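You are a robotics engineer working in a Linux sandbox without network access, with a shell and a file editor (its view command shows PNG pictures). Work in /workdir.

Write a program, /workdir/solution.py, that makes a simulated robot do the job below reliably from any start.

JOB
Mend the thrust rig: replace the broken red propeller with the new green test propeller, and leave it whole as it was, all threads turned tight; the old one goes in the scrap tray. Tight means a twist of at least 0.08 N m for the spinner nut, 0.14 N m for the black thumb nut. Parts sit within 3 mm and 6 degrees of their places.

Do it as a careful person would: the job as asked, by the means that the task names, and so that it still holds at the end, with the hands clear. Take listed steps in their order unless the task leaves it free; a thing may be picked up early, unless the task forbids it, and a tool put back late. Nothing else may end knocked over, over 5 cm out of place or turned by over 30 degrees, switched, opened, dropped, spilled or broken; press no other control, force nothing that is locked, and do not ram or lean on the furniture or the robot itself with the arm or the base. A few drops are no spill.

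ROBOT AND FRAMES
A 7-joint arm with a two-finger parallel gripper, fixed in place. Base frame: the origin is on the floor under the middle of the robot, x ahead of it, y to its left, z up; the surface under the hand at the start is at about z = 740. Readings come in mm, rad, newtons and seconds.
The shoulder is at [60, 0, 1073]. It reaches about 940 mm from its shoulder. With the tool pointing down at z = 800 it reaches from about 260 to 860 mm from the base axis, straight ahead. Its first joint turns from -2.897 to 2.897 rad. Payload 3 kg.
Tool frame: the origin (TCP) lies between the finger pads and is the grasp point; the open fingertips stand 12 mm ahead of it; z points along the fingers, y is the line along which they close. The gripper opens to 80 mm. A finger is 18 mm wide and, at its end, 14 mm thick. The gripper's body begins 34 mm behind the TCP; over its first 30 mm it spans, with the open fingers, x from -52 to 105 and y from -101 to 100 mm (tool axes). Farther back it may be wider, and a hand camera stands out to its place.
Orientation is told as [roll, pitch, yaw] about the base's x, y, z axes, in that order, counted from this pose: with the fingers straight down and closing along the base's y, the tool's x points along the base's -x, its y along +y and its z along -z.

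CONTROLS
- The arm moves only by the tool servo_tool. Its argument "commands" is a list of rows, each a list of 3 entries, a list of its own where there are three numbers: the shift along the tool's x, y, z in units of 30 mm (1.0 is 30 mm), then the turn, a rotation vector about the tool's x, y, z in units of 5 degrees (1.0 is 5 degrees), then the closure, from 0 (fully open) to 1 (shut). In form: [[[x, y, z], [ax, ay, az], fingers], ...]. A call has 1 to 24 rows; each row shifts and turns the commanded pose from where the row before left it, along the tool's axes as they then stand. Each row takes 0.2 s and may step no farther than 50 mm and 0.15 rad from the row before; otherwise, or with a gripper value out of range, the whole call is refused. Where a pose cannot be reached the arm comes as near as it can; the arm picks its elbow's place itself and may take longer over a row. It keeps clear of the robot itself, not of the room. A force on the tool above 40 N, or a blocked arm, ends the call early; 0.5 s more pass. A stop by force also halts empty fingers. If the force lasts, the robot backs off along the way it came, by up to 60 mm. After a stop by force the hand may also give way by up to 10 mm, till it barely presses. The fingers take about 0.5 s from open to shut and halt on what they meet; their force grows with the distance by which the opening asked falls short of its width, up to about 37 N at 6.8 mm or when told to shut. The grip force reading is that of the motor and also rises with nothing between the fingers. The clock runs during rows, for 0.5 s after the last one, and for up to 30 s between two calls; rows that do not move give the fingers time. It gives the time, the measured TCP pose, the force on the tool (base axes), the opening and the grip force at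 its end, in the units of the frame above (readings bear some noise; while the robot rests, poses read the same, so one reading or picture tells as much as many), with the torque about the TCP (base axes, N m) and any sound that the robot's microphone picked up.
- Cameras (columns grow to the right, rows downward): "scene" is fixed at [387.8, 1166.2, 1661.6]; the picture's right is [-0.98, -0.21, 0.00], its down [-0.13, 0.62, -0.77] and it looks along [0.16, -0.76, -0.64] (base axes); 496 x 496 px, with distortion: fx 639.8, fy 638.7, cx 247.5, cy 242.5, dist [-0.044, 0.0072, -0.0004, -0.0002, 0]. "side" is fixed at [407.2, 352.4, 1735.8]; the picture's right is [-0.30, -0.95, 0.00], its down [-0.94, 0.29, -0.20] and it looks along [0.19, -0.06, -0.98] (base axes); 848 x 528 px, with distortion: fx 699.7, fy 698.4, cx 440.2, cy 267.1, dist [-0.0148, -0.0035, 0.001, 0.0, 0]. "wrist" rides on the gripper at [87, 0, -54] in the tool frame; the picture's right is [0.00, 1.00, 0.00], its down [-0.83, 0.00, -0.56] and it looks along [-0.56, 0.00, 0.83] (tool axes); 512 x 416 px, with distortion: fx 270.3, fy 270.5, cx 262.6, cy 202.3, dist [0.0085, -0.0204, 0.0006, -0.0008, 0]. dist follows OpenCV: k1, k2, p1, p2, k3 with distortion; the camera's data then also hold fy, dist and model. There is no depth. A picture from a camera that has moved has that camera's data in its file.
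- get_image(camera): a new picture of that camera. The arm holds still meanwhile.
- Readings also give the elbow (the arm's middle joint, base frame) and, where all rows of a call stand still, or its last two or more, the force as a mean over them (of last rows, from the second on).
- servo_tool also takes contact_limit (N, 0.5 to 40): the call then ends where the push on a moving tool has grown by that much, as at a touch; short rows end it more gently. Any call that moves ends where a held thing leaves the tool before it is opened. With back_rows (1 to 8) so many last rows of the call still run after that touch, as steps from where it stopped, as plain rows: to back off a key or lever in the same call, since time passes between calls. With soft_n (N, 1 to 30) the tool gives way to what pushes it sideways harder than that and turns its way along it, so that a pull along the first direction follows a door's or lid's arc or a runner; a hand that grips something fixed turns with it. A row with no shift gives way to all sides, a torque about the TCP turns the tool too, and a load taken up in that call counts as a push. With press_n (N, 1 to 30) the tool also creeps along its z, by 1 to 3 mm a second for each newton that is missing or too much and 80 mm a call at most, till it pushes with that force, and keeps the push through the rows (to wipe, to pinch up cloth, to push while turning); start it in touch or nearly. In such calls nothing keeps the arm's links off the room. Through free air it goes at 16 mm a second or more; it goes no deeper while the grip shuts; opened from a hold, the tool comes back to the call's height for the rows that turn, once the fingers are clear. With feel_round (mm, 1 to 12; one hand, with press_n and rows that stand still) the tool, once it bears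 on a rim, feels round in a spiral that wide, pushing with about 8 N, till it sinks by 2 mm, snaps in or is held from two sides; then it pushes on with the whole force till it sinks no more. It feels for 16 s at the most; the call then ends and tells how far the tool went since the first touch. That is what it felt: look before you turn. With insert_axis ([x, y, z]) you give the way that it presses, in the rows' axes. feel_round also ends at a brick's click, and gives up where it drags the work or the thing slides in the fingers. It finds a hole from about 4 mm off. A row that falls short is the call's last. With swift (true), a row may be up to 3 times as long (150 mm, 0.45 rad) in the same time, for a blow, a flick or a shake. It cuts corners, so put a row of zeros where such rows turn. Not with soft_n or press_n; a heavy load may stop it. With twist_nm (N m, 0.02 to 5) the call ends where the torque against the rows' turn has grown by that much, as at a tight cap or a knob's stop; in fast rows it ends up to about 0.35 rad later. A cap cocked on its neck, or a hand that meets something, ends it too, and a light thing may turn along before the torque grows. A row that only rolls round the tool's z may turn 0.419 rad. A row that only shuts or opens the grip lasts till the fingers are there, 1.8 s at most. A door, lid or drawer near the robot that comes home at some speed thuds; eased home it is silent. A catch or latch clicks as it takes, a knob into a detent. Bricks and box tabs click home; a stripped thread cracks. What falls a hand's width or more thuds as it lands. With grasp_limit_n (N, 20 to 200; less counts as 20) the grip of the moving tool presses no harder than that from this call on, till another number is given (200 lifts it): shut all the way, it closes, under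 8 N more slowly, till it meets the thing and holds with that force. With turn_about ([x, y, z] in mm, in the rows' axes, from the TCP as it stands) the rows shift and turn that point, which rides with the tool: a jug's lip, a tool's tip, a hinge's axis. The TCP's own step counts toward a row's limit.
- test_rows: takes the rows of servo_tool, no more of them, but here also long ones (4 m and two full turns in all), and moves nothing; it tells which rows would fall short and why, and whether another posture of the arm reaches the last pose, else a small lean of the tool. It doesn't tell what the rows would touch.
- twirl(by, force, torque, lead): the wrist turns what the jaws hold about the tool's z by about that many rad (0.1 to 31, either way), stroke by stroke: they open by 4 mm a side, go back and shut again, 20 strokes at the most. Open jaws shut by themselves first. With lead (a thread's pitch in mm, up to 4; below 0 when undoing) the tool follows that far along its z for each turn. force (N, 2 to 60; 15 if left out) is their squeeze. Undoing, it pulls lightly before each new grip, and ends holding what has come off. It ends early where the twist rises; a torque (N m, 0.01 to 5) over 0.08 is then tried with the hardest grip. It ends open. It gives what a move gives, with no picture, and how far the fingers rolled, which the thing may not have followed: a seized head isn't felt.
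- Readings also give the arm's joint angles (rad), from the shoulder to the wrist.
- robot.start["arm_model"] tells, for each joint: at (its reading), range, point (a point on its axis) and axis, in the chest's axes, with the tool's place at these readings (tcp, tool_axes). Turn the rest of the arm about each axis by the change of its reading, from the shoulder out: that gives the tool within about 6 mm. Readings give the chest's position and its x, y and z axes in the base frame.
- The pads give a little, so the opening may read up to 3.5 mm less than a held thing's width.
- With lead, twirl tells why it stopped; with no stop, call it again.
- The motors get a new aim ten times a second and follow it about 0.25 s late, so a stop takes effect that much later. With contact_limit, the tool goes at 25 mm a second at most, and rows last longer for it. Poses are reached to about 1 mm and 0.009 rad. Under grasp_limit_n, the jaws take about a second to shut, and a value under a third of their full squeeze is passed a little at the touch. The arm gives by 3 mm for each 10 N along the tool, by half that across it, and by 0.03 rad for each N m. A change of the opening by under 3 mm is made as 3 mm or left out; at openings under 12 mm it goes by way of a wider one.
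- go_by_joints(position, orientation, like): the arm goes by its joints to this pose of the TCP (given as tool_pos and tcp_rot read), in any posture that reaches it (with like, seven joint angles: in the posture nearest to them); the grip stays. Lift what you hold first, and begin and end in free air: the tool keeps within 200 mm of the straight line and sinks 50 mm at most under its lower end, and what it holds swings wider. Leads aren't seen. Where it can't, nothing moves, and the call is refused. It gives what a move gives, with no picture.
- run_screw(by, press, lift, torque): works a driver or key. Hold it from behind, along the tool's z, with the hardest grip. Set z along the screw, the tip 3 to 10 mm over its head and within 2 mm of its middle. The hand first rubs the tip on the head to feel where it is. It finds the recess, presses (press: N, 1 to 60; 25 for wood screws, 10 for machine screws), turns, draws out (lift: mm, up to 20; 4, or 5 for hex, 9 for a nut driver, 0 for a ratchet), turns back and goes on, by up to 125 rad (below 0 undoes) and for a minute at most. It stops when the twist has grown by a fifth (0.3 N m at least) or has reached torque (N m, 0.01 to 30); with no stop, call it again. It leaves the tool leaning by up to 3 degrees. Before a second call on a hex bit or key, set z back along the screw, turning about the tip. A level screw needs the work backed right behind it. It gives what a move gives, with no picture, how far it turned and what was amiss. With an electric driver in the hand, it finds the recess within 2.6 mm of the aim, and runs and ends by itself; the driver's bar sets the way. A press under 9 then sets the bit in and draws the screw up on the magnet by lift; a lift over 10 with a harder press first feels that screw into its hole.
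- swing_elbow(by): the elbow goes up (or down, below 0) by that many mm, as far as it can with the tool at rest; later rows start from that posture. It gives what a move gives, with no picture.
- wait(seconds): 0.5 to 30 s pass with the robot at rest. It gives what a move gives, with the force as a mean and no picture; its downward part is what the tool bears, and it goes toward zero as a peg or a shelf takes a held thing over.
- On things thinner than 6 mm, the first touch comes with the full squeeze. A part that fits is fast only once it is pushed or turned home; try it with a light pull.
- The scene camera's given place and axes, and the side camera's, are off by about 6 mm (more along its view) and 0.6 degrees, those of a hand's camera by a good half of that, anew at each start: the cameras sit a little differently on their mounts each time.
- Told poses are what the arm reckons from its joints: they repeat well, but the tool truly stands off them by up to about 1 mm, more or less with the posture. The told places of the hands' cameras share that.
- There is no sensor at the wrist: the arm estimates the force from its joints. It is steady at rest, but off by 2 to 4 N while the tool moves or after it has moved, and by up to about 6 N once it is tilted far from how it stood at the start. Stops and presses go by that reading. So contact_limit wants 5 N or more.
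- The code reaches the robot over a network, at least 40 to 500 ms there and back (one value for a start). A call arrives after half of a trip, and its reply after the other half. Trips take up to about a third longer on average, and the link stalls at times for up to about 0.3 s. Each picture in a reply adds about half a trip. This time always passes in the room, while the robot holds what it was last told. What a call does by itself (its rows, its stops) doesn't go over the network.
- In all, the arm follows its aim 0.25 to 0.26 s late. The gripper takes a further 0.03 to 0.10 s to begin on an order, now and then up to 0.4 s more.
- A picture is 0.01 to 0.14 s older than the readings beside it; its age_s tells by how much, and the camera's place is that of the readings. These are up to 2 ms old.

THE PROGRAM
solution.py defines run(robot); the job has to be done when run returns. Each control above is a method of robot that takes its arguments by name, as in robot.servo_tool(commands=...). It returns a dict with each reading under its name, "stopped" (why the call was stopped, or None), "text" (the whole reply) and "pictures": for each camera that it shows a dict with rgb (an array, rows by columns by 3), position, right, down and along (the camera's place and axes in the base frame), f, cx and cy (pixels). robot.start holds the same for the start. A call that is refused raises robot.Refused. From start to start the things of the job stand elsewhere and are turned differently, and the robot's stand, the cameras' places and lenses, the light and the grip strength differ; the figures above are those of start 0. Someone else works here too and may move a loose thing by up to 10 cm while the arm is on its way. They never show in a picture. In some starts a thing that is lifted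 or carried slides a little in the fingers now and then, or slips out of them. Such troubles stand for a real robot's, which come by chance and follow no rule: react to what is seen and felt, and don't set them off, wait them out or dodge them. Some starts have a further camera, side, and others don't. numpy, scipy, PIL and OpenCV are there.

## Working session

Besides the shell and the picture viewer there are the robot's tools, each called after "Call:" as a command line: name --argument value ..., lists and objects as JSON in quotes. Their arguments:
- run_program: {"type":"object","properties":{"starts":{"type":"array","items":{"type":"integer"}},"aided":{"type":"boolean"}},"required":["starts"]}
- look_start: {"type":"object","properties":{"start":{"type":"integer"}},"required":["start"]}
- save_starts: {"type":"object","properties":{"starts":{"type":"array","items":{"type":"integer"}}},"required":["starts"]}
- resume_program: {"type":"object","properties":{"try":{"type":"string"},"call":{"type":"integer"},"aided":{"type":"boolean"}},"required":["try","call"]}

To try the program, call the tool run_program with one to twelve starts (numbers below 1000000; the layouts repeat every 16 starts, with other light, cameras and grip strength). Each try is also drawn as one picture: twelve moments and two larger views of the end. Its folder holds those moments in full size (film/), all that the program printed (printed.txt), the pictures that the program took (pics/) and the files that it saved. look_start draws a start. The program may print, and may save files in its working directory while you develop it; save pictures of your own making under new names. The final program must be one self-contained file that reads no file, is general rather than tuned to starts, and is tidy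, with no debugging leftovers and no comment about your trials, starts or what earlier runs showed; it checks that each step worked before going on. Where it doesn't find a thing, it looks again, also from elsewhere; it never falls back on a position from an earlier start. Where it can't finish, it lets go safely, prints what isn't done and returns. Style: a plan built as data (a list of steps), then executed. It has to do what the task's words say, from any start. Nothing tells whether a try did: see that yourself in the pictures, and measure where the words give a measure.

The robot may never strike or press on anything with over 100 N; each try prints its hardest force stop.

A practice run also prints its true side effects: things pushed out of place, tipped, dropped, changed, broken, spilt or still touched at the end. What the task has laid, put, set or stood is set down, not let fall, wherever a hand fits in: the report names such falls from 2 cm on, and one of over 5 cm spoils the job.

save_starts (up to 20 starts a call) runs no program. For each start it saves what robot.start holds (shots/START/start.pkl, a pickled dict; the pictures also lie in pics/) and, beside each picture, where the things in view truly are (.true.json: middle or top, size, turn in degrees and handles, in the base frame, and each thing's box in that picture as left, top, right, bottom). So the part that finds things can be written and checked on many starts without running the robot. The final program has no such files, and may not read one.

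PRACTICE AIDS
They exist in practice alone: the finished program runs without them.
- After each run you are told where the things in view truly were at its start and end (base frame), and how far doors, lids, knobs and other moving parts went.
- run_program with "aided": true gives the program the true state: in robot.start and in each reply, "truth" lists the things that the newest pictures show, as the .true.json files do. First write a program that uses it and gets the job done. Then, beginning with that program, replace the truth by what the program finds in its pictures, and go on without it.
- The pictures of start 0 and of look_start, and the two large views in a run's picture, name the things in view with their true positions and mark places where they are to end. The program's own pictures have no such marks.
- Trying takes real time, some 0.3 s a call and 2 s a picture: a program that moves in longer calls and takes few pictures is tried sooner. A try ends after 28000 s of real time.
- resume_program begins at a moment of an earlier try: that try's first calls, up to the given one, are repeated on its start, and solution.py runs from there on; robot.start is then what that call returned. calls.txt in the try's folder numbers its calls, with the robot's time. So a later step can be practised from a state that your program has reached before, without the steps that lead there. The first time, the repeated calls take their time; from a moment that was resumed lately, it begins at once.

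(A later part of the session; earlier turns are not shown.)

```bash
cd /workdir; sed -n 421,831p src/d_job.py
```

```text
        arm = self.arm
        for _ in range(2):
            if self.held or nut.at_home:
                self.set_aside(nut)
            seen = self.seek(nut, nut.tall * (0.6 if 'thumb' in nut.name else 0.8))
            to_rig = self.rig.place - seen.place
            facing = np.clip(nearest_angle(np.arctan2(to_rig[1], to_rig[0]), arm.bearing(seen.place)),
                             *(arm.bearing(seen.place) + np.array([-1.5, 1.5])))
            if (min(self.hand_gap(seen.place, facing + more) for more in (0, 0.8, 1.6)) > 8
                    and self.room(nut, seen.place) > 25 and not arm.lean(nut.place).any()):
                break
            self.hold(nut)
        else:
            raise Trouble(f'the {nut.name} does not lie free')
        foot = self.level(self.come_close(nut, seen, facing + np.pi / 2, 60).place, 0)
        arm.run(arm.jaws(nut.wide + 24) + arm.path(foot + UP * (nut.tall + TIP + 8)))
        arm.creep(foot + UP * nut.grip)
        arm.settle(foot + UP * nut.grip, facing + np.pi / 2, NO_TILT, within=0.7)
        self.shut_on(nut, LIGHT)
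        first = arm.place
        arm.run(arm.jaws(nut.wide + 16) + arm.roll(facing) + arm.rest())
        self.shut_on(nut, LIGHT)
        ahead = arm.axes[:, 0] * [1, 1, 0]
        foot = self.level(arm.place + ahead * np.dot(first - arm.place, ahead), 0)
        lean = np.linalg.norm(self.thread_tilt(nut, cone=True))
        if lean:
            tilt = np.cross(heading(arm.yaw), UP) * lean
            pose = self.nut_pose(nut, foot, tilt)
            arm.run(arm.jaws(nut.wide + 6) + arm.path(arm.aim + pose - arm.place, tilt=tilt, step=2.0) + arm.rest())
            arm.settle(pose, arm.yaw, tilt)
        self.shut_on(nut)
        self.lift(nut, foot, 8)

    def grip_top(self, part, foot, yaw):
        """From close above, shut the jaws on the guard's block or on a hub."""
        arm = self.arm
        pose = foot + UP * part.grip
        arm.run(arm.jaws(part.wide + 16) + arm.path(at_height(pose, max(pose[2] + 24, arm.aim[2] - 70)), yaw))
        arm.creep(pose)
        arm.settle(pose, yaw, arm.lean(pose), within=0.4)
        self.shut_on(part)

    def pick_guard(self):
        arm, guard = self.arm, self.guard
        if guard.at_home:
            place, bar = guard.home, self.rig.yaw
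            yaw = nearest_angle(bar, arm.bearing(place) + 0.8, np.pi)
            self.travel(self.level(place, self.CLEAR), yaw)
        else:
            seen = self.seek(guard, 3)
            yaw = self.best_yaw(seen.place, seen.yaw, np.pi)
            seen = self.come_close(guard, seen, yaw, 110)
            place, bar = self.level(seen.place, 0), seen.yaw
        found, axes, share = locate_guard(arm.look(), place, spin(bar), [5, 5, 0.5], [0.005, 0.005, 0.1])
        if share < 0.3:
            raise self.miss(guard, 'does not show clearly')
        foot = at_height(found, place[2])
        self.grip_top(guard, foot, nearest_angle(np.arctan2(axes[1, 0], axes[0, 0]), yaw, np.pi))
        self.lift(guard, foot, 20 if guard.at_home else 10)

    def blades_on_shaft(self, part):
        """The yaw of the hand that grips the propeller on the shaft."""
        bearing = self.arm.bearing(part.home)
        for aside in (0, 1.5):
            view = self.look_at(part.home, self.CLEAR, bearing + aside)
            seen = find_propeller(view, part.home + UP * 5, 10, part.colour, part.length, on_wood=False)
            if seen is not None and apart(seen.place, part.home) < 20:
                return nearest_angle(seen.yaw, bearing + 0.8, np.pi)
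        raise self.miss(part, 'does not show on the shaft')

    def pick_propeller(self, part):
        """Grip the hub across the blades."""
        if part.at_home:
            foot, yaw = part.home, self.blades_on_shaft(part)
            if self.blade_yaw is None:
                self.blade_yaw = yaw
        else:
            seen = self.seek(part, PEG_SEAT + 5)
            yaw = self.best_yaw(seen.place, seen.yaw, np.pi)
            seen = self.come_close(part, seen, yaw, 125)
            yaw = nearest_angle(seen.yaw, yaw, np.pi)
            foot = self.locate_hub(part, seen, yaw)
            self.bare &= self.distance(foot) > 50
        self.grip_top(part, foot, yaw)
        self.lift(part, foot, 20 if part.at_home else 14)

    def locate_hub(self, part, seen, yaw):
        """The foot of a loose propeller's hub, from its bore as seen from two sides."""
        arm = self.arm
        sides = [yaw + way * np.pi / 2 for way in (1, -1) if self.can_turn(seen.place, yaw + way * np.pi / 2)]
        top = self.level(seen.place, PEG_SEAT + HUB_TALL)
        weight, pull = np.zeros((3, 3)), np.zeros(3)
        for side in (max(sides, key=lambda one: self.hand_gap(seen.place, one)), yaw):
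            arm.run(arm.roll(side))
            arm.creep(self.level(seen.place - heading(side) * 20, 88))
            view = arm.look()
            bore = find_hole(view, top, 14)
            if bore is None:
                raise Trouble(f'the hub of the {part.name} does not show')
            ray = (bore.place - view.eye) / np.linalg.norm(bore.place - view.eye)
            across = np.eye(3) - np.outer(ray, ray)
            weight, pull = weight + across, pull + across @ view.eye
        top = np.linalg.solve(weight, pull)
        rest = min((0.0, TRAY_FLOOR, PEG_SEAT), key=lambda one: abs(self.bench + one + HUB_TALL - top[2]))
        if abs(self.bench + rest + HUB_TALL - top[2]) > 4:
            raise Trouble(f'the hub of the {part.name} does not show clearly')
        part.place = self.level(top, rest)
        return part.place

    # ------------------------------------------------------------ threads

    def thread_tilt(self, nut, cone):
        """The lean that the hand needs at this nut; a swing round it needs a little more."""
        tilt = self.arm.lean(nut.home + UP * (nut.grip + 6))
        size = np.linalg.norm(tilt)
        return tilt * (1 / np.cos(self.CONE) + 0.005 / size) if cone and size else tilt

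    @staticmethod
    def nut_pose(nut, foot, tilt):
        """The TCP for a grip on a nut; a leaning hand stands higher, to keep its fingertips clear."""
        return foot + UP * (nut.grip - 6) + turn(tilt) @ UP * (6 + 26 * np.linalg.norm(tilt))

    def stroke_start(self, nut, way, cone):
        """Yaw and tilt at which a stroke begins; `way` is 1 to tighten, -1 to undo."""
        bearing, tilt = self.arm.bearing(nut.home), self.thread_tilt(nut, cone)
        if cone:
            return bearing + way * self.CONE, spin(way * self.CONE) @ tilt
        return bearing + TWIST_RANGE[way > 0], tilt

    def regrip(self, nut, way, cone, force):
        """Open, go back round the nut and grip it again."""
        arm = self.arm
        yaw, tilt = self.stroke_start(nut, way, cone)
        pose = self.nut_pose(nut, nut.home + UP * nut.rise, tilt)
        if apart(arm.place, pose) > 6 or arm.place[2] > pose[2] + 8:
            arm.run(arm.jaws(nut.wide + 12))
            self.travel(pose, yaw, tilt)
        else:
            arm.run(arm.jaws(nut.wide + 9) + arm.roll(yaw))
            arm.sync()
            if np.linalg.norm(pose - arm.place) > 3 or np.linalg.norm(tilt - arm.tilt) > 0.02:
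                arm.run(arm.path(pose, yaw, tilt) + arm.rest())
        arm.settle(pose, arm.measured()[1], tilt, within=0.7, tries=2)
        self.shut_on(nut, force)

    def turn_nut(self, nut, way, cone, twist=None, angle=None, sweep=0.41):
        """One stroke with the jaws shut. Returns whether the twist stopped it."""
        arm = self.arm
        angle = angle or (2 * self.CONE if cone else STROKE)
        before, (start, yaw, tilt) = arm.measured()[1], (arm.aim, arm.yaw, arm.tilt)
        climb = -way * angle * PITCH / (2 * np.pi) * (way < 0 or nut.rise > 0)
        if cone:
            rows = []
            for share in np.linspace(0, 1, int(np.ceil(angle / min(sweep, 0.1))) + 1)[1:]:
                swung = spin(-way * angle * share) @ tilt
                shift = self.nut_pose(nut, start, swung) - self.nut_pose(nut, start, tilt) + UP * climb * share
                rows.append(arm.row(start + shift, yaw - way * angle * share, swung))
        else:
            rows = arm.roll(yaw - way * angle, climb, sweep)
        stopped = arm.send(rows, **({'twist_nm': twist} if twist else {}))
        if stopped and 'torque' not in stopped:
            raise Trouble(stopped)
        nut.rise = float(np.clip(nut.rise + (arm.measured()[1] - before) * PITCH / (2 * np.pi), 0, nut.lead_in + 0.5))
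        return bool(stopped)

    def comes_free(self):
        """A light pull, and back: does the gripped nut follow the hand?"""
        arm = self.arm
        height, aim = arm.place[2], arm.aim
        arm.send(arm.path(aim + UP * 3.4, step=1.2) + arm.rest(2))
        follows = arm.place[2] - height > 1.7
        arm.run(arm.path(aim))
        return follows

    def unscrew(self, nut):
        """Turn the nut till a pull lifts it, then take it off with the hand's back to the rig."""
        leaning = self.thread_tilt(nut, cone=False).any()
        if nut.on_rig:
            self.sight_post(nut)
            if leaning:
                self.regrip(nut, -1, True, FIRM)
                self.turn_nut(nut, -1, True)
            for _ in range(16):
                self.regrip(nut, -1, False, LIGHT if leaning else FIRM)
                self.turn_nut(nut, -1, False)
                if nut.rise > nut.lead_in - 1.5 and self.comes_free():
                    break
            else:
                raise GiveUp(f'the {nut.name} does not come off')
        nut.rise = nut.lead_in
        try:
            self.regrip(nut, -1, True, FIRM)
        except Trouble:
            raise self.miss(nut, 'is not on its thread')
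        self.lift(nut, nut.home + UP * nut.rise, 10)

    def sight_post(self, nut):
        """Take a thumb nut's place anew with the arm in the posture that it will work in."""
        if not nut.along or nut.rise:
            return
        arm, rig = self.arm, self.rig
        arm.run(arm.jaws(80))
        self.travel(self.level(nut.home, self.CLEAR), arm.bearing(nut.home))
        place, axes, share = locate_guard(arm.look(), rig.place, spin(rig.yaw), [0.5, 0.5, 0.5], [0.001, 0.001, 0.002])
        if share > 0.3:
            nut.home = self.level(place + axes[:, 0] * nut.along, nut.seat)

    def start_thread(self, nut):
        """Set the nut on its thread and turn it till a pull no longer lifts it."""
        arm = self.arm
        cone = self.thread_tilt(nut, cone=False).any()
        self.centre_nut(nut)
        yaw, tilt = self.stroke_start(nut, 1, True)
        pose = nut.home + UP * nut.lead_in - orientation(yaw, tilt) @ nut.in_hand
        self.carry(pose, yaw, tilt)
        for ahead, aside in ((0, 0), (0, 0), (1.3, 0), (-1.3, 0), (0, 1.3), (0, -1.3)):
            arm.close_in(pose + UP * 8 + spin(yaw) @ [ahead, aside, 0], yaw, tilt)
            height = arm.touch(pose[2] - 4)
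            self.check_hold()
            if height is not None and height < pose[2] + 2.5:
                nut.rise = nut.lead_in
                self.turn_nut(nut, 1, cone, angle=None if cone else self.CONE - TWIST_RANGE[0])
                if not self.comes_free():
                    self.check_hold()
                    self.held, nut.on_rig, nut.place = None, True, nut.home
                    return
            arm.creep(at_height(arm.aim, pose[2] + 14))
            self.check_hold()
        raise Trouble(f'the {nut.name} did not take the thread')

    def pull_up(self, nut, cone):
        """Turn the nut with the hardest grip, then try it: does it at once take more than the twist asked?"""
        self.regrip(nut, 1, cone, WRENCH)
        self.turn_nut(nut, 1, cone, twist=nut.tight + 0.2, angle=0.9, sweep=0.1)
        self.regrip(nut, 1, cone, WRENCH)
        return self.turn_nut(nut, 1, cone, twist=nut.tight + 0.06, angle=0.3, sweep=0.04)

    def tighten(self, nut):
        """Run the nut down till it takes its twist, and feel that it sits on its seat."""
        arm = self.arm
        leaning = self.thread_tilt(nut, cone=False).any()
        if leaning:
            self.regrip(nut, 1, True, FIRM)
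            self.turn_nut(nut, 1, True)
        for _ in range(int(nut.rise / PITCH * 1.2) + 4):
            self.regrip(nut, 1, False, LIGHT)
            left = (nut.rise + 0.1) / PITCH * 2 * np.pi
            self.turn_nut(nut, 1, False, angle=left if nut.rise and left < STROKE else STROKE)
            if not nut.rise and self.pull_up(nut, leaning):
                break
        else:
            raise Trouble(f'the {nut.name} does not get tight')
        self.let_go(nut)
        arm.run(arm.jaws(0))
        nut.rise = max(self.feel_top(nut.home + UP * nut.tall, arm.yaw) - nut.home[2] - nut.tall, 0.0)
        if nut.rise > 1.5:
            raise Trouble(f'the {nut.name} stands over its seat')
        nut.rise = 0.0

    # ------------------------------------------------------------ the steps of the plan

    def take_off(self, name):
        part = self.parts[name]
        if part.on_rig:
            self.check_spot(part)
        self.set_aside(part)

    def screw_on(self, name):
        nut = self.parts[name]
        if not nut.on_rig:
            self.start_thread(nut)
        self.tighten(nut)

    def scrap(self, name):
        """Set the propeller down in the middle of the tray, along its length."""
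        arm, part = self.arm, self.parts[name]
        tray = self.seek_tray()
        self.hold(part)
        across = heading(tray.yaw + np.pi / 2)
        spot = self.level(tray.place + across * 10 * np.sign(np.dot(across, arm.shoulder - tray.place)), TRAY_FLOOR)
        self.lower_onto(part, spot, self.best_yaw(spot, tray.yaw, np.pi))
        round_it = Chart(arm.look(), spot - heading(arm.yaw) * 25, 28, 1.0)
        if wooden(round_it).sum() > 0.3 * round_it.known.sum():
            raise Trouble('the tray is no longer under the hand')
        self.note_left(part)
        self.let_go(part)
        tray = self.seek_tray()
        seen = self.finder(part)(arm.look(), self.level(tray.place, TRAY_FLOOR + 5), 40)
        if seen is None or any(np.abs((seen.place - tray.place) @ spin(tray.yaw))[:2] > (50, 40)):
            raise Trouble(f'the {name} does not show in the tray')

    def mount_propeller(self, name):
        """Slip the hub over the shaft, then set the blades as the old ones stood."""
        arm, part = self.arm, self.parts[name]
        if not part.on_rig:
            self.hold(part)
            yaw, clear = self.blade_yaw, SHAFT_TOP - HUB_SEAT
            pose = part.home - orientation(yaw) @ part.in_hand
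            self.carry(pose, yaw, NO_TILT)
            for ahead, aside in ((0, 0), (1.4, 0), (-1.4, 0), (0, 1.4), (0, -1.4), (2.8, 0), (-2.8, 0)):
                arm.close_in(pose + UP * (clear + 4) + spin(yaw) @ [ahead, aside, 0], yaw, NO_TILT)
                height = arm.touch(pose[2] - 3)
                self.check_hold()
                if height is not None and height < pose[2] + 8:
                    break
                arm.creep(at_height(arm.aim, pose[2] + clear + 14))
            else:
                self.set_aside(part)
                raise Trouble(f'the {name} does not go on the shaft')
            part.on_rig, part.place = True, part.home
            self.let_go(part)
        for _ in range(3):
            yaw = self.blades_on_shaft(part)
            off = nearest_angle(self.blade_yaw - yaw, 0, np.pi)
            if abs(off) < 0.04:
                return
            self.grip_top(part, part.home, yaw)
            arm.run(arm.roll(arm.yaw + off, sweep=0.05) + arm.rest())
            self.let_go(part)
        raise Trouble(f'the blades of the {name} do not stay in line')

    def mount_guard(self):
        """Set the guard over its two studs, aimed by how it shows in the hand."""
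        arm, guard = self.arm, self.guard
        near, far = (part.home for part in self.parts.values() if part.along)
        home, clear = at_height((near + far) / 2, guard.home[2]), STUD_TOP - GUARD_SEAT
        bar = np.arctan2(far[1] - near[1], far[0] - near[0])
        if not guard.on_rig:
            self.hold(guard)
            yaw = bar = nearest_angle(bar, arm.bearing(home) + 0.8, np.pi)
            self.carry(home, yaw, NO_TILT)
            place, axes = guard.in_hand, HAND_DOWN
            for ahead, aside in ((0, 0), (0, 0), (1.2, 0), (-1.2, 0), (0, 1.2), (0, -1.2)):
                view = arm.look()
                hand, hand_axes = view.tool
                place, axes, share = locate_guard(view, hand + hand_axes @ place, hand_axes @ axes,
                                                  [4, 4, 4], [0.1, 0.1, 0.03])
                if share < 0.25:
                    self.set_aside(guard)
                    raise Trouble('the guard does not show clearly in the hand')
                place, axes = hand_axes.T @ (place - hand), hand_axes.T @ axes
                yaw, tilt = yaw_and_tilt(spin(bar) @ axes.T, yaw)
                pose = home - orientation(yaw, tilt) @ place
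                arm.close_in(pose + UP * (clear + 3) + spin(bar) @ [ahead, aside, 0], yaw, tilt)
                height = arm.touch(pose[2] - 4)
                self.check_hold()
                if height is not None and height < pose[2] + 3:
                    break
                arm.creep(at_height(arm.aim, pose[2] + clear + 13))
            else:
                self.set_aside(guard)
                raise Trouble('the guard does not go on its posts')
            guard.on_rig, guard.place = True, home
            self.let_go(guard)
        self.check_guard()

    def check_guard(self):
        rig = self.rig
        self.travel(self.level(rig.place, 175), self.arm.bearing(rig.place))
        place, axes, share = locate_guard(self.arm.look(), rig.place, spin(rig.yaw), [4, 4, 4], [0.1, 0.1, 0.1])
        if share < 0.3 or np.linalg.norm(place - rig.place) > 2.5 or axes[2, 2] < np.cos(0.035):
            raise Trouble('the guard does not sit on its posts')

    def withdraw(self):
        arm = self.arm
        bearing = arm.bearing(self.rig.place)
        arm.run(arm.jaws(80))
        self.travel(self.level(self.rig.place - heading(bearing) * 220, 320), bearing)


PLAN = [
    ('find the rig', Job.find_rig),
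    ('measure the rig', Job.measure_rig),
    ('survey the bench', Job.survey_bench),
    ('take off the near thumb nut', Job.take_off, 'near thumb nut'),
    ('take off the far thumb nut', Job.take_off, 'far thumb nut'),
    ('take off the guard', Job.take_off, 'guard'),
    ('take off the spinner nut', Job.take_off, 'spinner nut'),
    ('put the red propeller in the scrap tray', Job.scrap, 'red propeller'),
    ('put the green propeller on the shaft', Job.mount_propeller, 'green propeller'),
    ('screw the spinner nut on tight', Job.screw_on, 'spinner nut'),
    ('put the guard on its posts', Job.mount_guard),
    ('screw the near thumb nut on tight', Job.screw_on, 'near thumb nut'),
    ('screw the far thumb nut on tight', Job.screw_on, 'far thumb nut'),
    ('check the guard', Job.check_guard),
    ('take the hand clear', Job.withdraw),
]
TRIES = 5


def attempt(job, title, action, *arguments):
    for _ in range(TRIES):
        try:
            return action(job, *arguments)
        except Trouble as trouble:
            print(f'{title}: {trouble}')
            job.recover()
    raise GiveUp(f'{TRIES} tries failed')


def run(robot):
    job = Job(robot)
    for number, step in enumerate(PLAN):
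        try:
            attempt(job, *step)
        except (GiveUp, Trouble) as reason:
            job.stand_down()
            print(f'Stopped at "{step[0]}": {reason}.')
            print('Not done: ' + '; '.join(title for title, *_ in PLAN[number:]) + '.')
            return
    print('The rig is mended.')
```

View /workdir/start0/pics/000_side.png

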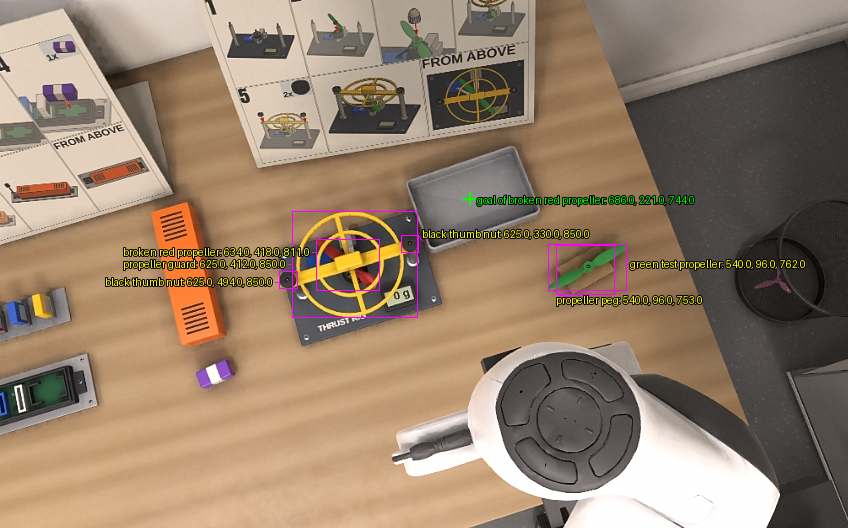

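```bash
cd /workdir; cat dev/x4.py; cat dev/x5.py; cat dev/lib.py; cat dev/t7.py; cat dev/mont.py; cat dev/seg.sh; cat dev/around.sh
```

```text
# experiment: deliberate drops over the rig
def run(robot):
    job=Job(robot); arm=job.arm
    for step in PLAN[:3]: attempt(job,*step)
    rng=np.random.default_rng(int(abs(robot.start['pictures']['scene']['f']*1000))%100000)
    rig=job.rig; away=nearest_angle(rig.yaw+np.pi/2,arm.bearing(rig.place),np.pi)
    def overview():
        arm.run(arm.jaws(80)); job.travel(job.level(rig.place-heading(away)*90,175),away); arm.look()
    def report(part):
        key=part.name.split()[-2] if ' ' in part.name else 'guard'
        for t in arm.now.get('truth') or []:
            if key in t['name'] and 'centre' in t:
                _log('DROP',part.name,(spin(-away)@(np.array(t['centre'])-job.level(rig.place,0))).round(),'tilt',t.get('tilt'),'yaw',t['yaw']-round(np.degrees(away)),'v',_N[1])
    def drop(part,inward,far):
        way=-heading(away)
        if part.along: way=(way+heading(rig.yaw)*np.sign(part.along))/2**.5
        d=rng.uniform(12,far); p=part.home+way*d
        h=job.clear_height(part.home,arm.yaw,arm.tilt)
        yaw=arm.yaw
        if inward:
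            yaw=job.blade_yaw if part.colour else nearest_angle(rig.yaw,arm.bearing(rig.place)+.8,np.pi)
            job.travel(job.level(p+way*30,h+30),yaw); way=-way
        arm.run(arm.path(job.level(arm.aim,h),step=20))
        rows=arm.path(job.level(p-way*10,h),step=14); arm.closure=1-(part.wide+3)/80
        rows+=arm.path(job.level(p+way*(min(d,25) if inward else 25),h),step=14)
        _log('DROPAT',part.name,round(d),'h',round(h))
        arm.send(rows); job.held=None; part.place=job.level(p,0); arm.call('wait',seconds=2)
        overview(); report(part); arm.look('scene'); report(part)
    P=job.parts
    for name,far in (('near thumb nut',60),('far thumb nut',60),('guard',0),('spinner nut',100),('red propeller',110),('green propeller',110),('guard',130)):
        part=P[name]
        try:
            if not far: attempt(job,name,Job.take_off,name); continue
            inward=not part.on_rig
            overview(); attempt(job,name,Job.hold,part); drop(part,inward,far)
        except (Trouble,GiveUp) as e: _log('!!!! exp',e); job.recover()

def run(robot):
    job=Job(robot); arm=job.arm
    for step in PLAN[:3]: attempt(job,*step)
    n=job.parts['far thumb nut']; n.on_rig=False; n.place=np.array([542,525,740.])
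    attempt(job,'x',Job.screw_on,n.name); arm.look(); _log([t for t in arm.now['truth'] if 'thumb' in t['name']])
    arm.look('scene'); _log([t for t in arm.now['truth'] if 'thumb' in t['name']])
exec(open('dev/t6.py').read().split("if __name__")[0])
import re,glob,os
np.set_printoptions(precision=2, suppress=True, linewidth=200)
def rig_of(run):
    L=open('runs/%s/log.txt'%run).read().split('\n')
    cal=[l for l in L if '= calibrate' in l][-1]
    m=re.search(r'place=\(\[([^\]]*)\]\), yaw=\(?([-\d.]+)',cal)
    return Sighting(np.array([float(x) for x in m.group(1).split(',')]),float(m.group(2)))
def truth(run,n): return pickle.load(open('runs/%s/v%03d.pkl'%(run,n),'rb'))['truth'] or []
exec(open('dev/lib.py').read())
from multiprocessing import Pool
S=pickle.load(open('dev/nutset.pkl','rb'))
def cloud(s,T):
    place,yaw=s['rig']; away=nearest_angle(yaw+np.pi/2,np.arctan2(place[1],place[0]-60),np.pi)
    P=[fill(FITTINGS,at_height(place,740),away)]
    for t in T:
        if 'centre' not in t or np.linalg.norm(np.array(t['centre'])-s['c'])<1: continue
        c=np.array(t['centre'],float); y=np.radians(t['yaw'])
        if 'guard' in t['name']: P.append(fill([(0,0,0,0,70,0,5),(0,0,83,0,8,0,5),(0,0,8,0,9,0,22)],c-UP*11,y))
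        if 'thumb' in t['name']: P.append(fill([(0,0,0,0,10,0,12)],c-UP*6))
        if 'spinner' in t['name']: P.append(fill([(0,0,0,0,7.5,0,21)],c-UP*10))
        if 'tray' in t['name']: P.append(fill(TRAY_WALLS,at_height(c,740),y))
    return np.concatenate(P)
def one(s):
    v=lv(s['run'],s['n']); c=at_height(s['c'],740+(8 if s['black'] else 15))
    half=600 if s['cam']!='wrist' else 40 if s['dist']<190 else 130 if s['dist']<330 else 350
    f=find_nuts(v,c,half,s['black'],cloud(s,truth(s['run'],s['n'])))
    tol=9 if s['cam']=='wrist' else 22
    hit=[o for o in f if apart(o.place,c)<tol]
    fp=[o for o in f if all(apart(o.place,u[1])>tol+6 for u in s['all'])]
    return s,half,(apart(hit[0].place,c),hit[0].width,hit[0].length,hit[0].score) if hit else None,fp
if __name__=='__main__':
    R=Pool(8).map(one,S); ims=[]
    for black in (0,1):
        for half in (40,130,350,600):
            Q=[r for r in R if r[0]['black']==black and r[1]==half]; H=np.array([r[2] for r in Q if r[2]])
            if len(H): print(black,half,'n',len(Q),'hit',len(H),'fp',sum(len(r[3]) for r in Q),'err',H[:,0].mean().round(1),H[:,0].max().round(1),'w',H[:,1].min().round(),H[:,1].max().round(),'l',H[:,2].min().round(),H[:,2].max().round(),'wood',H[:,3].min().round(2))
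    for s,half,hit,fp in R:
        for kind,p in ([('miss',s['c'])] if not hit and half<350 else [])+[('fp',o.place) for o in fp if half<350]:
            im=Chart(lv(s['run'],s['n']),p,36,0.5).rgb.astype(np.uint8)[:144,:144].copy()
            cv2.putText(im,'%s %d %s %d'%(kind,s['black'],s['run'][1:3]+'_'+s['run'][9:],s['n']),(2,12),0,.4,(255,0,255),1); ims.append(im)
    ims=ims[:48]
    while len(ims)%12 or not ims: ims.append(np.zeros((144,144,3),np.uint8))
    cv2.imwrite('view/a.png',np.vstack([np.hstack(ims[i:i+12]) for i in range(0,len(ims),12)])[:,:,::-1])
import sys,cv2,numpy as np
# usage: mont.py out cols scale files...
out,cols,sc=sys.argv[1],int(sys.argv[2]),float(sys.argv[3])
ims=[]
for f in sys.argv[4:]:
    crop=None
    if '@' in f: f,crop=f.split('@'); crop=list(map(int,crop.split(',')))
    im=cv2.imread(f)
    if crop: im=im[crop[1]:crop[3],crop[0]:crop[2]]
    im=cv2.resize(im,None,fx=sc,fy=sc,interpolation=cv2.INTER_CUBIC if sc>1 else cv2.INTER_AREA)
    cv2.putText(im,f.split('/')[-1][:-4],(3,14),0,0.5,(255,0,255),1)
    ims.append(im)
h=max(i.shape[0] for i in ims);w=max(i.shape[1] for i in ims)
ims=[cv2.copyMakeBorder(i,0,h-i.shape[0],0,w-i.shape[1],0) for i in ims]
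while len(ims)%cols: ims.append(np.zeros_like(ims[0]))
cv2.imwrite(out,np.vstack([np.hstack(ims[i:i+cols]) for i in range(0,len(ims),cols)]))
#!/bin/bash
# seg.sh run from to
sed -n "/$2/,/$3/p" /workdir/runs/$1/log.txt | sed 's/  */ /g;s/<take_off//;s/<screw_on//;s/Sighting(place=//g;s/, length=0.0, width=0.0//;s/\(\.[0-9][0-9]\)[0-9]\+/\1/g;s/stopped in row/STOP/;s/the force on the tool changed by.*/(contact)/;s/the torque grew.*/(twist)/' | cut -c1-${4:-190}
#!/bin/bash
# around.sh run pattern before after width
grep -B$3 -A$4 -E "$2" /workdir/runs/$1/log.txt | sed 's/  */ /g;s/<take_off//;s/<screw_on//;s/Sighting(place=//g;s/, length=0.0, width=0.0//;s/\(\.[0-9][0-9]\)[0-9]\+/\1/g;s/stopped in row/STOP/;s/the force on the tool changed by.*/(contact)/;s/the torque grew.*/(twist)/;s/; the commanded pose is now[^|]*//;s/(.p guard[^)]*),\? \?//' | cut -c1-${5:-190}
```

```bash
cd /workdir; dev/seg.sh 022_start9 'touch<start_thread' 'regrip<tighten' 150 | head -40; echo; grep -h 'grip<shut_on' runs/017_*/log.txt | awk '{print $3,$4,$(NF-2)}' | sed 's/grip<shut_on<//' | awk '{k=$1" "$2" "int($3+0.5); c[k]++} END{for(k in c) print k,c[k]}' | sort | head -50
```

```text
 80 408.6 touch<start_thread conta=5 [625.4 444.1 859.1] y1.11 [0.1 0.2] F [1. 0.4 3.4] Tz 0.08 op 20.1 g 37.7 
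 81 409.6 touch<start_thread [625.6 444.2 859. ] y1.11 [0.1 0.2] F [-0.3 -0.2 6.9] Tz 0.07 op 20.1 g 37.6 
 82 410.5 touch<start_thread [625.5 444.1 859.1] y1.11 [0.1 0.2] F [1.2 0.7 3.9] Tz 0.07 op 20.1 g 37.5 
 = touch 859.0
 83 412.4 turn_nut<start_thread [625.6 444.1 859.1] y-1.18 [ 0.1 -0.1] F [1.3 0.4 2.5] Tz -0.11 op 20.1 g 37.8 
 = turn_nut False
 84 414.1 comes_free<start_thread [625.4 443.8 861.9] y-1.18 [ 0.4 -0. ] F [ 1.1 -0.4 3.4] Tz -0.21 op 20.1 g 37.9 
 85 415.0 comes_free<start_thread [625.5 443.8 859.3] y-1.18 [ 0.4 -0. ] F [ 1.5 -1.2 3.6] Tz -0.24 op 20.1 g 37.2 
 = comes_free True
 86 416.9 creep<start_thread conta=12 [625.4 443.8 877.4] y-1.18 [ 0.4 -0. ] F [ 1.2 -0.3 2.1] Tz -0.08 op 20.1 g 37.5 
 87 421.2 creep<close_in<start_thread conta=12 [625.9 444.3 870.9] y1.11 [-0.2 -0. ] F [1.7 0.9 2.8] Tz -0.04 op 20.1 g 37.7 
 88 422.6 settle<close_in<start_thread [625. 443.3 871. ] y1.12 [-0.2 -0. ] F [2.8 0.4 1.6] Tz -0.06 op 20.1 g 37.5 
 89 424.1 settle<close_in<start_thread [625.8 443.8 871.5] y1.12 [0.3 0.2] F [1.5 0.5 2.1] Tz -0.06 op 20.1 g 37.7 
 90 425.6 settle<close_in<start_thread [624.9 443.2 871.8] y1.12 [-0.3 -0. ] F [1. 0.6 2.8] Tz -0.03 op 20.1 g 37.7 
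 91 427.0 settle<close_in<start_thread [625.6 444.2 870.6] y1.11 [-0.2 -0.1] F [1.7 1.2 2.6] Tz -0.02 op 20.1 g 37.9 
 92 427.0 v025 look<start_thread wrist [('p guard', [625, 362, 850], -90, 0), ('spinner n', [625, 362, 826], -90, 0), ('black thu', [626, 444, 862], -
 93 431.2 touch<start_thread conta=5 [625.4 444.4 858.9] y1.11 [-0.2 -0.1] F [2.2 2.5 4.3] Tz 0.03 op 20.1 g 37.4 
 94 432.3 touch<start_thread [625.4 444.4 858.9] y1.11 [-0.2 -0.1] F [1.7 2. 6.6] Tz 0.05 op 20.1 g 37.3 
 95 433.1 touch<start_thread [625.4 444.4 858.9] y1.11 [-0.2 -0.1] F [2.4 2.6 4.9] Tz 0.03 op 20.1 g 37.6 
 = touch 858.9
 96 435.0 turn_nut<start_thread [625.5 444.1 859. ] y-1.20 [ 0.1 -0.2] F [0. 1.3 5.8] Tz -0.22 op 20.1 g 37.6 
 = turn_nut False
 97 436.7 comes_free<start_thread [625.4 444.2 861.2] y-1.19 [ 0.1 -0.2] F [-0.3 1. 3.4] Tz -0.24 op 20.1 g 37.6 
 98 437.5 comes_free<start_thread [625. 444.4 859. ] y-1.19 [ 0.1 -0.2] F [-0.3 1.4 4.8] Tz -0.17 op 20.1 g 37.8 
 = comes_free True
 99 439.2 creep<start_thread conta=12 [625.1 443.8 876.3] y-1.19 [ 0.1 -0.2] F [ 1.4 -0.3 0.9] Tz -0.11 op 20.1 g 38.0 
 100 443.5 creep<close_in<start_thread conta=12 [627. 445.1 871.4] y1.12 [-0.2 0.1] F [0.1 0.5 2.7] Tz -0.01 op 20.1 g 37.3 
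 101 445.0 settle<close_in<start_thread [626. 444.8 871.4] y1.12 [-0.2 0.1] F [0.8 0.3 3.7] Tz -0.03 op 20.1 g 37.3 
 102 445.0 v026 look<start_thread wrist [('p guard', [625, 362, 850], -90, 0), ('spinner n', [625, 362, 826], -90, 0), ('black thu', [626, 445, 863], 
 103 448.9 touch<start_thread conta=5 [625.4 444.4 860. ] y1.12 [0.3 0.1] F [-0.4 -2.2 5.3] Tz 0.08 op 20.1 g 37.4 
 104 450.0 touch<start_thread [625.3 444.5 858.9] y1.12 [0.3 0. ] F [-1.1 -2.6 6.7] Tz 0.04 op 20.1 g 37.1 
 = touch None
 105 451.7 creep<start_thread conta=12 [625.7 444.5 877.4] y1.12 [ 0.4 -0.1] F [ 1.6 -0.4 1.8] Tz 0.00 op 20.1 g 37.1 
 106 453.0 creep<close_in<start_thread conta=12 [625.1 443.1 871. ] y1.12 [-0.3 0.3] F [ 0.9 -0.8 3.2] Tz -0.19 op 20.1 g 37.7 
 107 454.4 settle<close_in<start_thread [624.2 442.3 871.7] y1.12 [-0.1 -0.3] F [0.4 0.9 2.8] Tz -0.02 op 20.1 g 37.7 
 108 455.9 settle<close_in<start_thread [625.2 443. 871.2] y1.12 [ 0.4 -0.1] F [ 0.7 -0.5 2.5] Tz -0.11 op 20.1 g 37.8 
 109 457.4 settle<close_in<start_thread [624.5 441.7 871.9] y1.12 [-0.2 0.2] F [1. 0.6 1.1] Tz 0.01 op 20.1 g 37.8 
 110 458.8 settle<close_in<start_thread [624.7 443. 871.6] y1.12 [-0. -0.4] F [0.1 1.1 2. ] Tz -0.04 op 20.1 g 37.7 
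 111 458.8 v027 look<start_thread wrist [('p guard', [625, 362, 850], -90, 0), ('spinner n', [625, 362, 826], -90, 0), ('black thu', [625, 443, 863], 
 112 462.8 touch<start_thread conta=5 [624.9 443.3 859.2] y1.12 [-0. -0.4] F [ 1. -0.1 1.8] Tz -0.04 op 20.1 g 37.9 

centre_nut grasp=20 15 20
centre_nut grasp=20 20 35
centre_nut grasp=20 21 3
centre_nut grasp=200 14 1
centre_nut grasp=200 15 9
centre_nut grasp=200 19 7
centre_nut grasp=200 20 12
grab_nut grasp=200 0 5
grab_nut grasp=200 15 1
grab_nut grasp=200 20 1
grip_top grasp=200 14 25
grip_top grasp=200 17 20
grip_top grasp=200 18 3
regrip grasp=20 15 71
regrip grasp=20 16 1
regrip grasp=20 20 131
regrip grasp=20 21 54
regrip grasp=200 14 17
regrip grasp=200 15 92
regrip grasp=200 19 45
regrip grasp=200 20 126
regrip grasp=36 14 2
regrip grasp=36 15 22
regrip grasp=36 19 5
regrip grasp=36 20 31
```

```bash
cd /workdir; grep -h -E 'DROP' runs/020_start{0,1,3}/log.txt | cut -c1-130 | head -50; cat dev/t6.py | head -30
```

```text
DROPAT near thumb nut 14 h 141
DROP near thumb nut [-169. -444.    5.] tilt 0 yaw 167.0 v 18
DROP near thumb nut [ -0.  82. 109.] tilt 0 yaw -90.0 v 18
DROP near thumb nut [-169. -444.    5.] tilt 0 yaw 167.0 v 19
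DROP near thumb nut [ -0.  82. 109.] tilt 0 yaw -90.0 v 19
DROPAT far thumb nut 44 h 141
DROP far thumb nut [-169. -444.    5.] tilt 0 yaw 167.0 v 24
DROP far thumb nut [-45. 142.   5.] tilt 0 yaw 9.0 v 24
DROP far thumb nut [-169. -444.    5.] tilt 0 yaw 167.0 v 25
DROP far thumb nut [-45. 142.   5.] tilt 0 yaw 9.0 v 25
DROPAT spinner nut 57 h 125
DROP spinner nut [-52.  -0.  17.] tilt 0 yaw 177.0 v 35
DROP spinner nut [-52.  -0.  17.] tilt 0 yaw 177.0 v 36
DROPAT red propeller 110 h 140
DROP red propeller [-109.   20.    5.] tilt 14 yaw -119.0 v 41
DROP red propeller [-109.   20.    5.] tilt 14 yaw -119.0 v 42
DROPAT green propeller 64 h 140
DROP green propeller [-82. -28.  10.] tilt 22 yaw -159.0 v 50
DROP green propeller [-82. -28.  10.] tilt 22 yaw -159.0 v 51
DROPAT guard 37 h 150
DROP guard [-88.  10.  23.] tilt 11 yaw -97.0 v 58
DROP guard [-88.  10.  23.] tilt 11 yaw -97.0 v 59
DROPAT near thumb nut 14 h 141
DROP near thumb nut [ 345. -521. -731.] tilt 90 yaw 61.0 v 18
DROP near thumb nut [ -1.  82. 109.] tilt 0 yaw -90.0 v 18
DROP near thumb nut [ 345. -521. -731.] tilt 90 yaw 61.0 v 19
DROP near thumb nut [ -1.  82. 109.] tilt 0 yaw -90.0 v 19
DROPAT far thumb nut 44 h 141
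DROP far thumb nut [ 345. -521. -731.] tilt 90 yaw 61.0 v 24
DROP far thumb nut [ -8. 191.   9.] tilt 90 yaw 22.0 v 24
DROP far thumb nut [ 345. -521. -731.] tilt 90 yaw 61.0 v 25
DROP far thumb nut [ -8. 191.   9.] tilt 90 yaw 22.0 v 25
DROPAT spinner nut 57 h 125
DROP spinner nut [-150.  103.    7.] tilt 90 yaw -120.0 v 35
DROP spinner nut [-150.  103.    7.] tilt 90 yaw -120.0 v 36
DROPAT red propeller 110 h 140
DROP red propeller [-124.   25.    4.] tilt 180 yaw -85.0 v 41
DROP red propeller [-124.   25.    4.] tilt 180 yaw -85.0 v 42
DROPAT green propeller 64 h 140
DROP green propeller [-98.  12.  10.] tilt 175 yaw -152.0 v 50
DROP green propeller [-98.  12.  10.] tilt 175 yaw -152.0 v 51
DROPAT guard 37 h 150
DROP guard [-79.   1.  41.] tilt 28 yaw -93.0 v 58
DROP guard [-79.   1.  41.] tilt 28 yaw -93.0 v 59
DROPAT near thumb nut 22 h 141
DROP near thumb nut [-319. -322.    9.] tilt 90 yaw -9.0 v 18
DROP near thumb nut [ -0.  82. 109.] tilt 0 yaw -90.0 v 18
DROP near thumb nut [-319. -322.    9.] tilt 90 yaw -9.0 v 19
DROP near thumb nut [ -0.  82. 109.] tilt 0 yaw -90.0 v 19
DROPAT far thumb nut 30 h 141
exec(open('src/a_head.py').read()); exec(open('src/b_see.py').read())
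import pickle,sys
def lv(run,n):
    d=pickle.load(open('runs/%s/v%03d.pkl'%(run,n),'rb')); pic=dict(d['pic']); pic['rgb']=cv2.imread('runs/%s/v%03d.png'%(run,n))[:,:,::-1]
    return View(pic,d['mount'],(d['p'],d['R'])) if d['cam']=='wrist' else View(pic)
if __name__=='__main__':
    out=[]
    for run,rig in (('015_start26',(337,678)),('015_start14',(725,412))):
        row=[];bare=None
        for n in (8,9,10):
            c=Chart(lv(run,n),np.array([*rig,741.]),520,4.0); w=ndimage.binary_closing(wooden(c))
            if n<10: bare=w if bare is None else bare|w
            im=(c.rgb*c.known[...,None]).astype(np.uint8); im[w]=im[w]//2+np.array([0,0,100],np.uint8); row.append(im)
        row.append(np.repeat((bare*255).astype(np.uint8)[...,None],3,-1)); out.append(np.hstack(row)[::-1])
    cv2.imwrite('view/bare.png',cv2.resize(np.vstack(out)[:,:,::-1],None,fx=1.5,fy=1.5))
```

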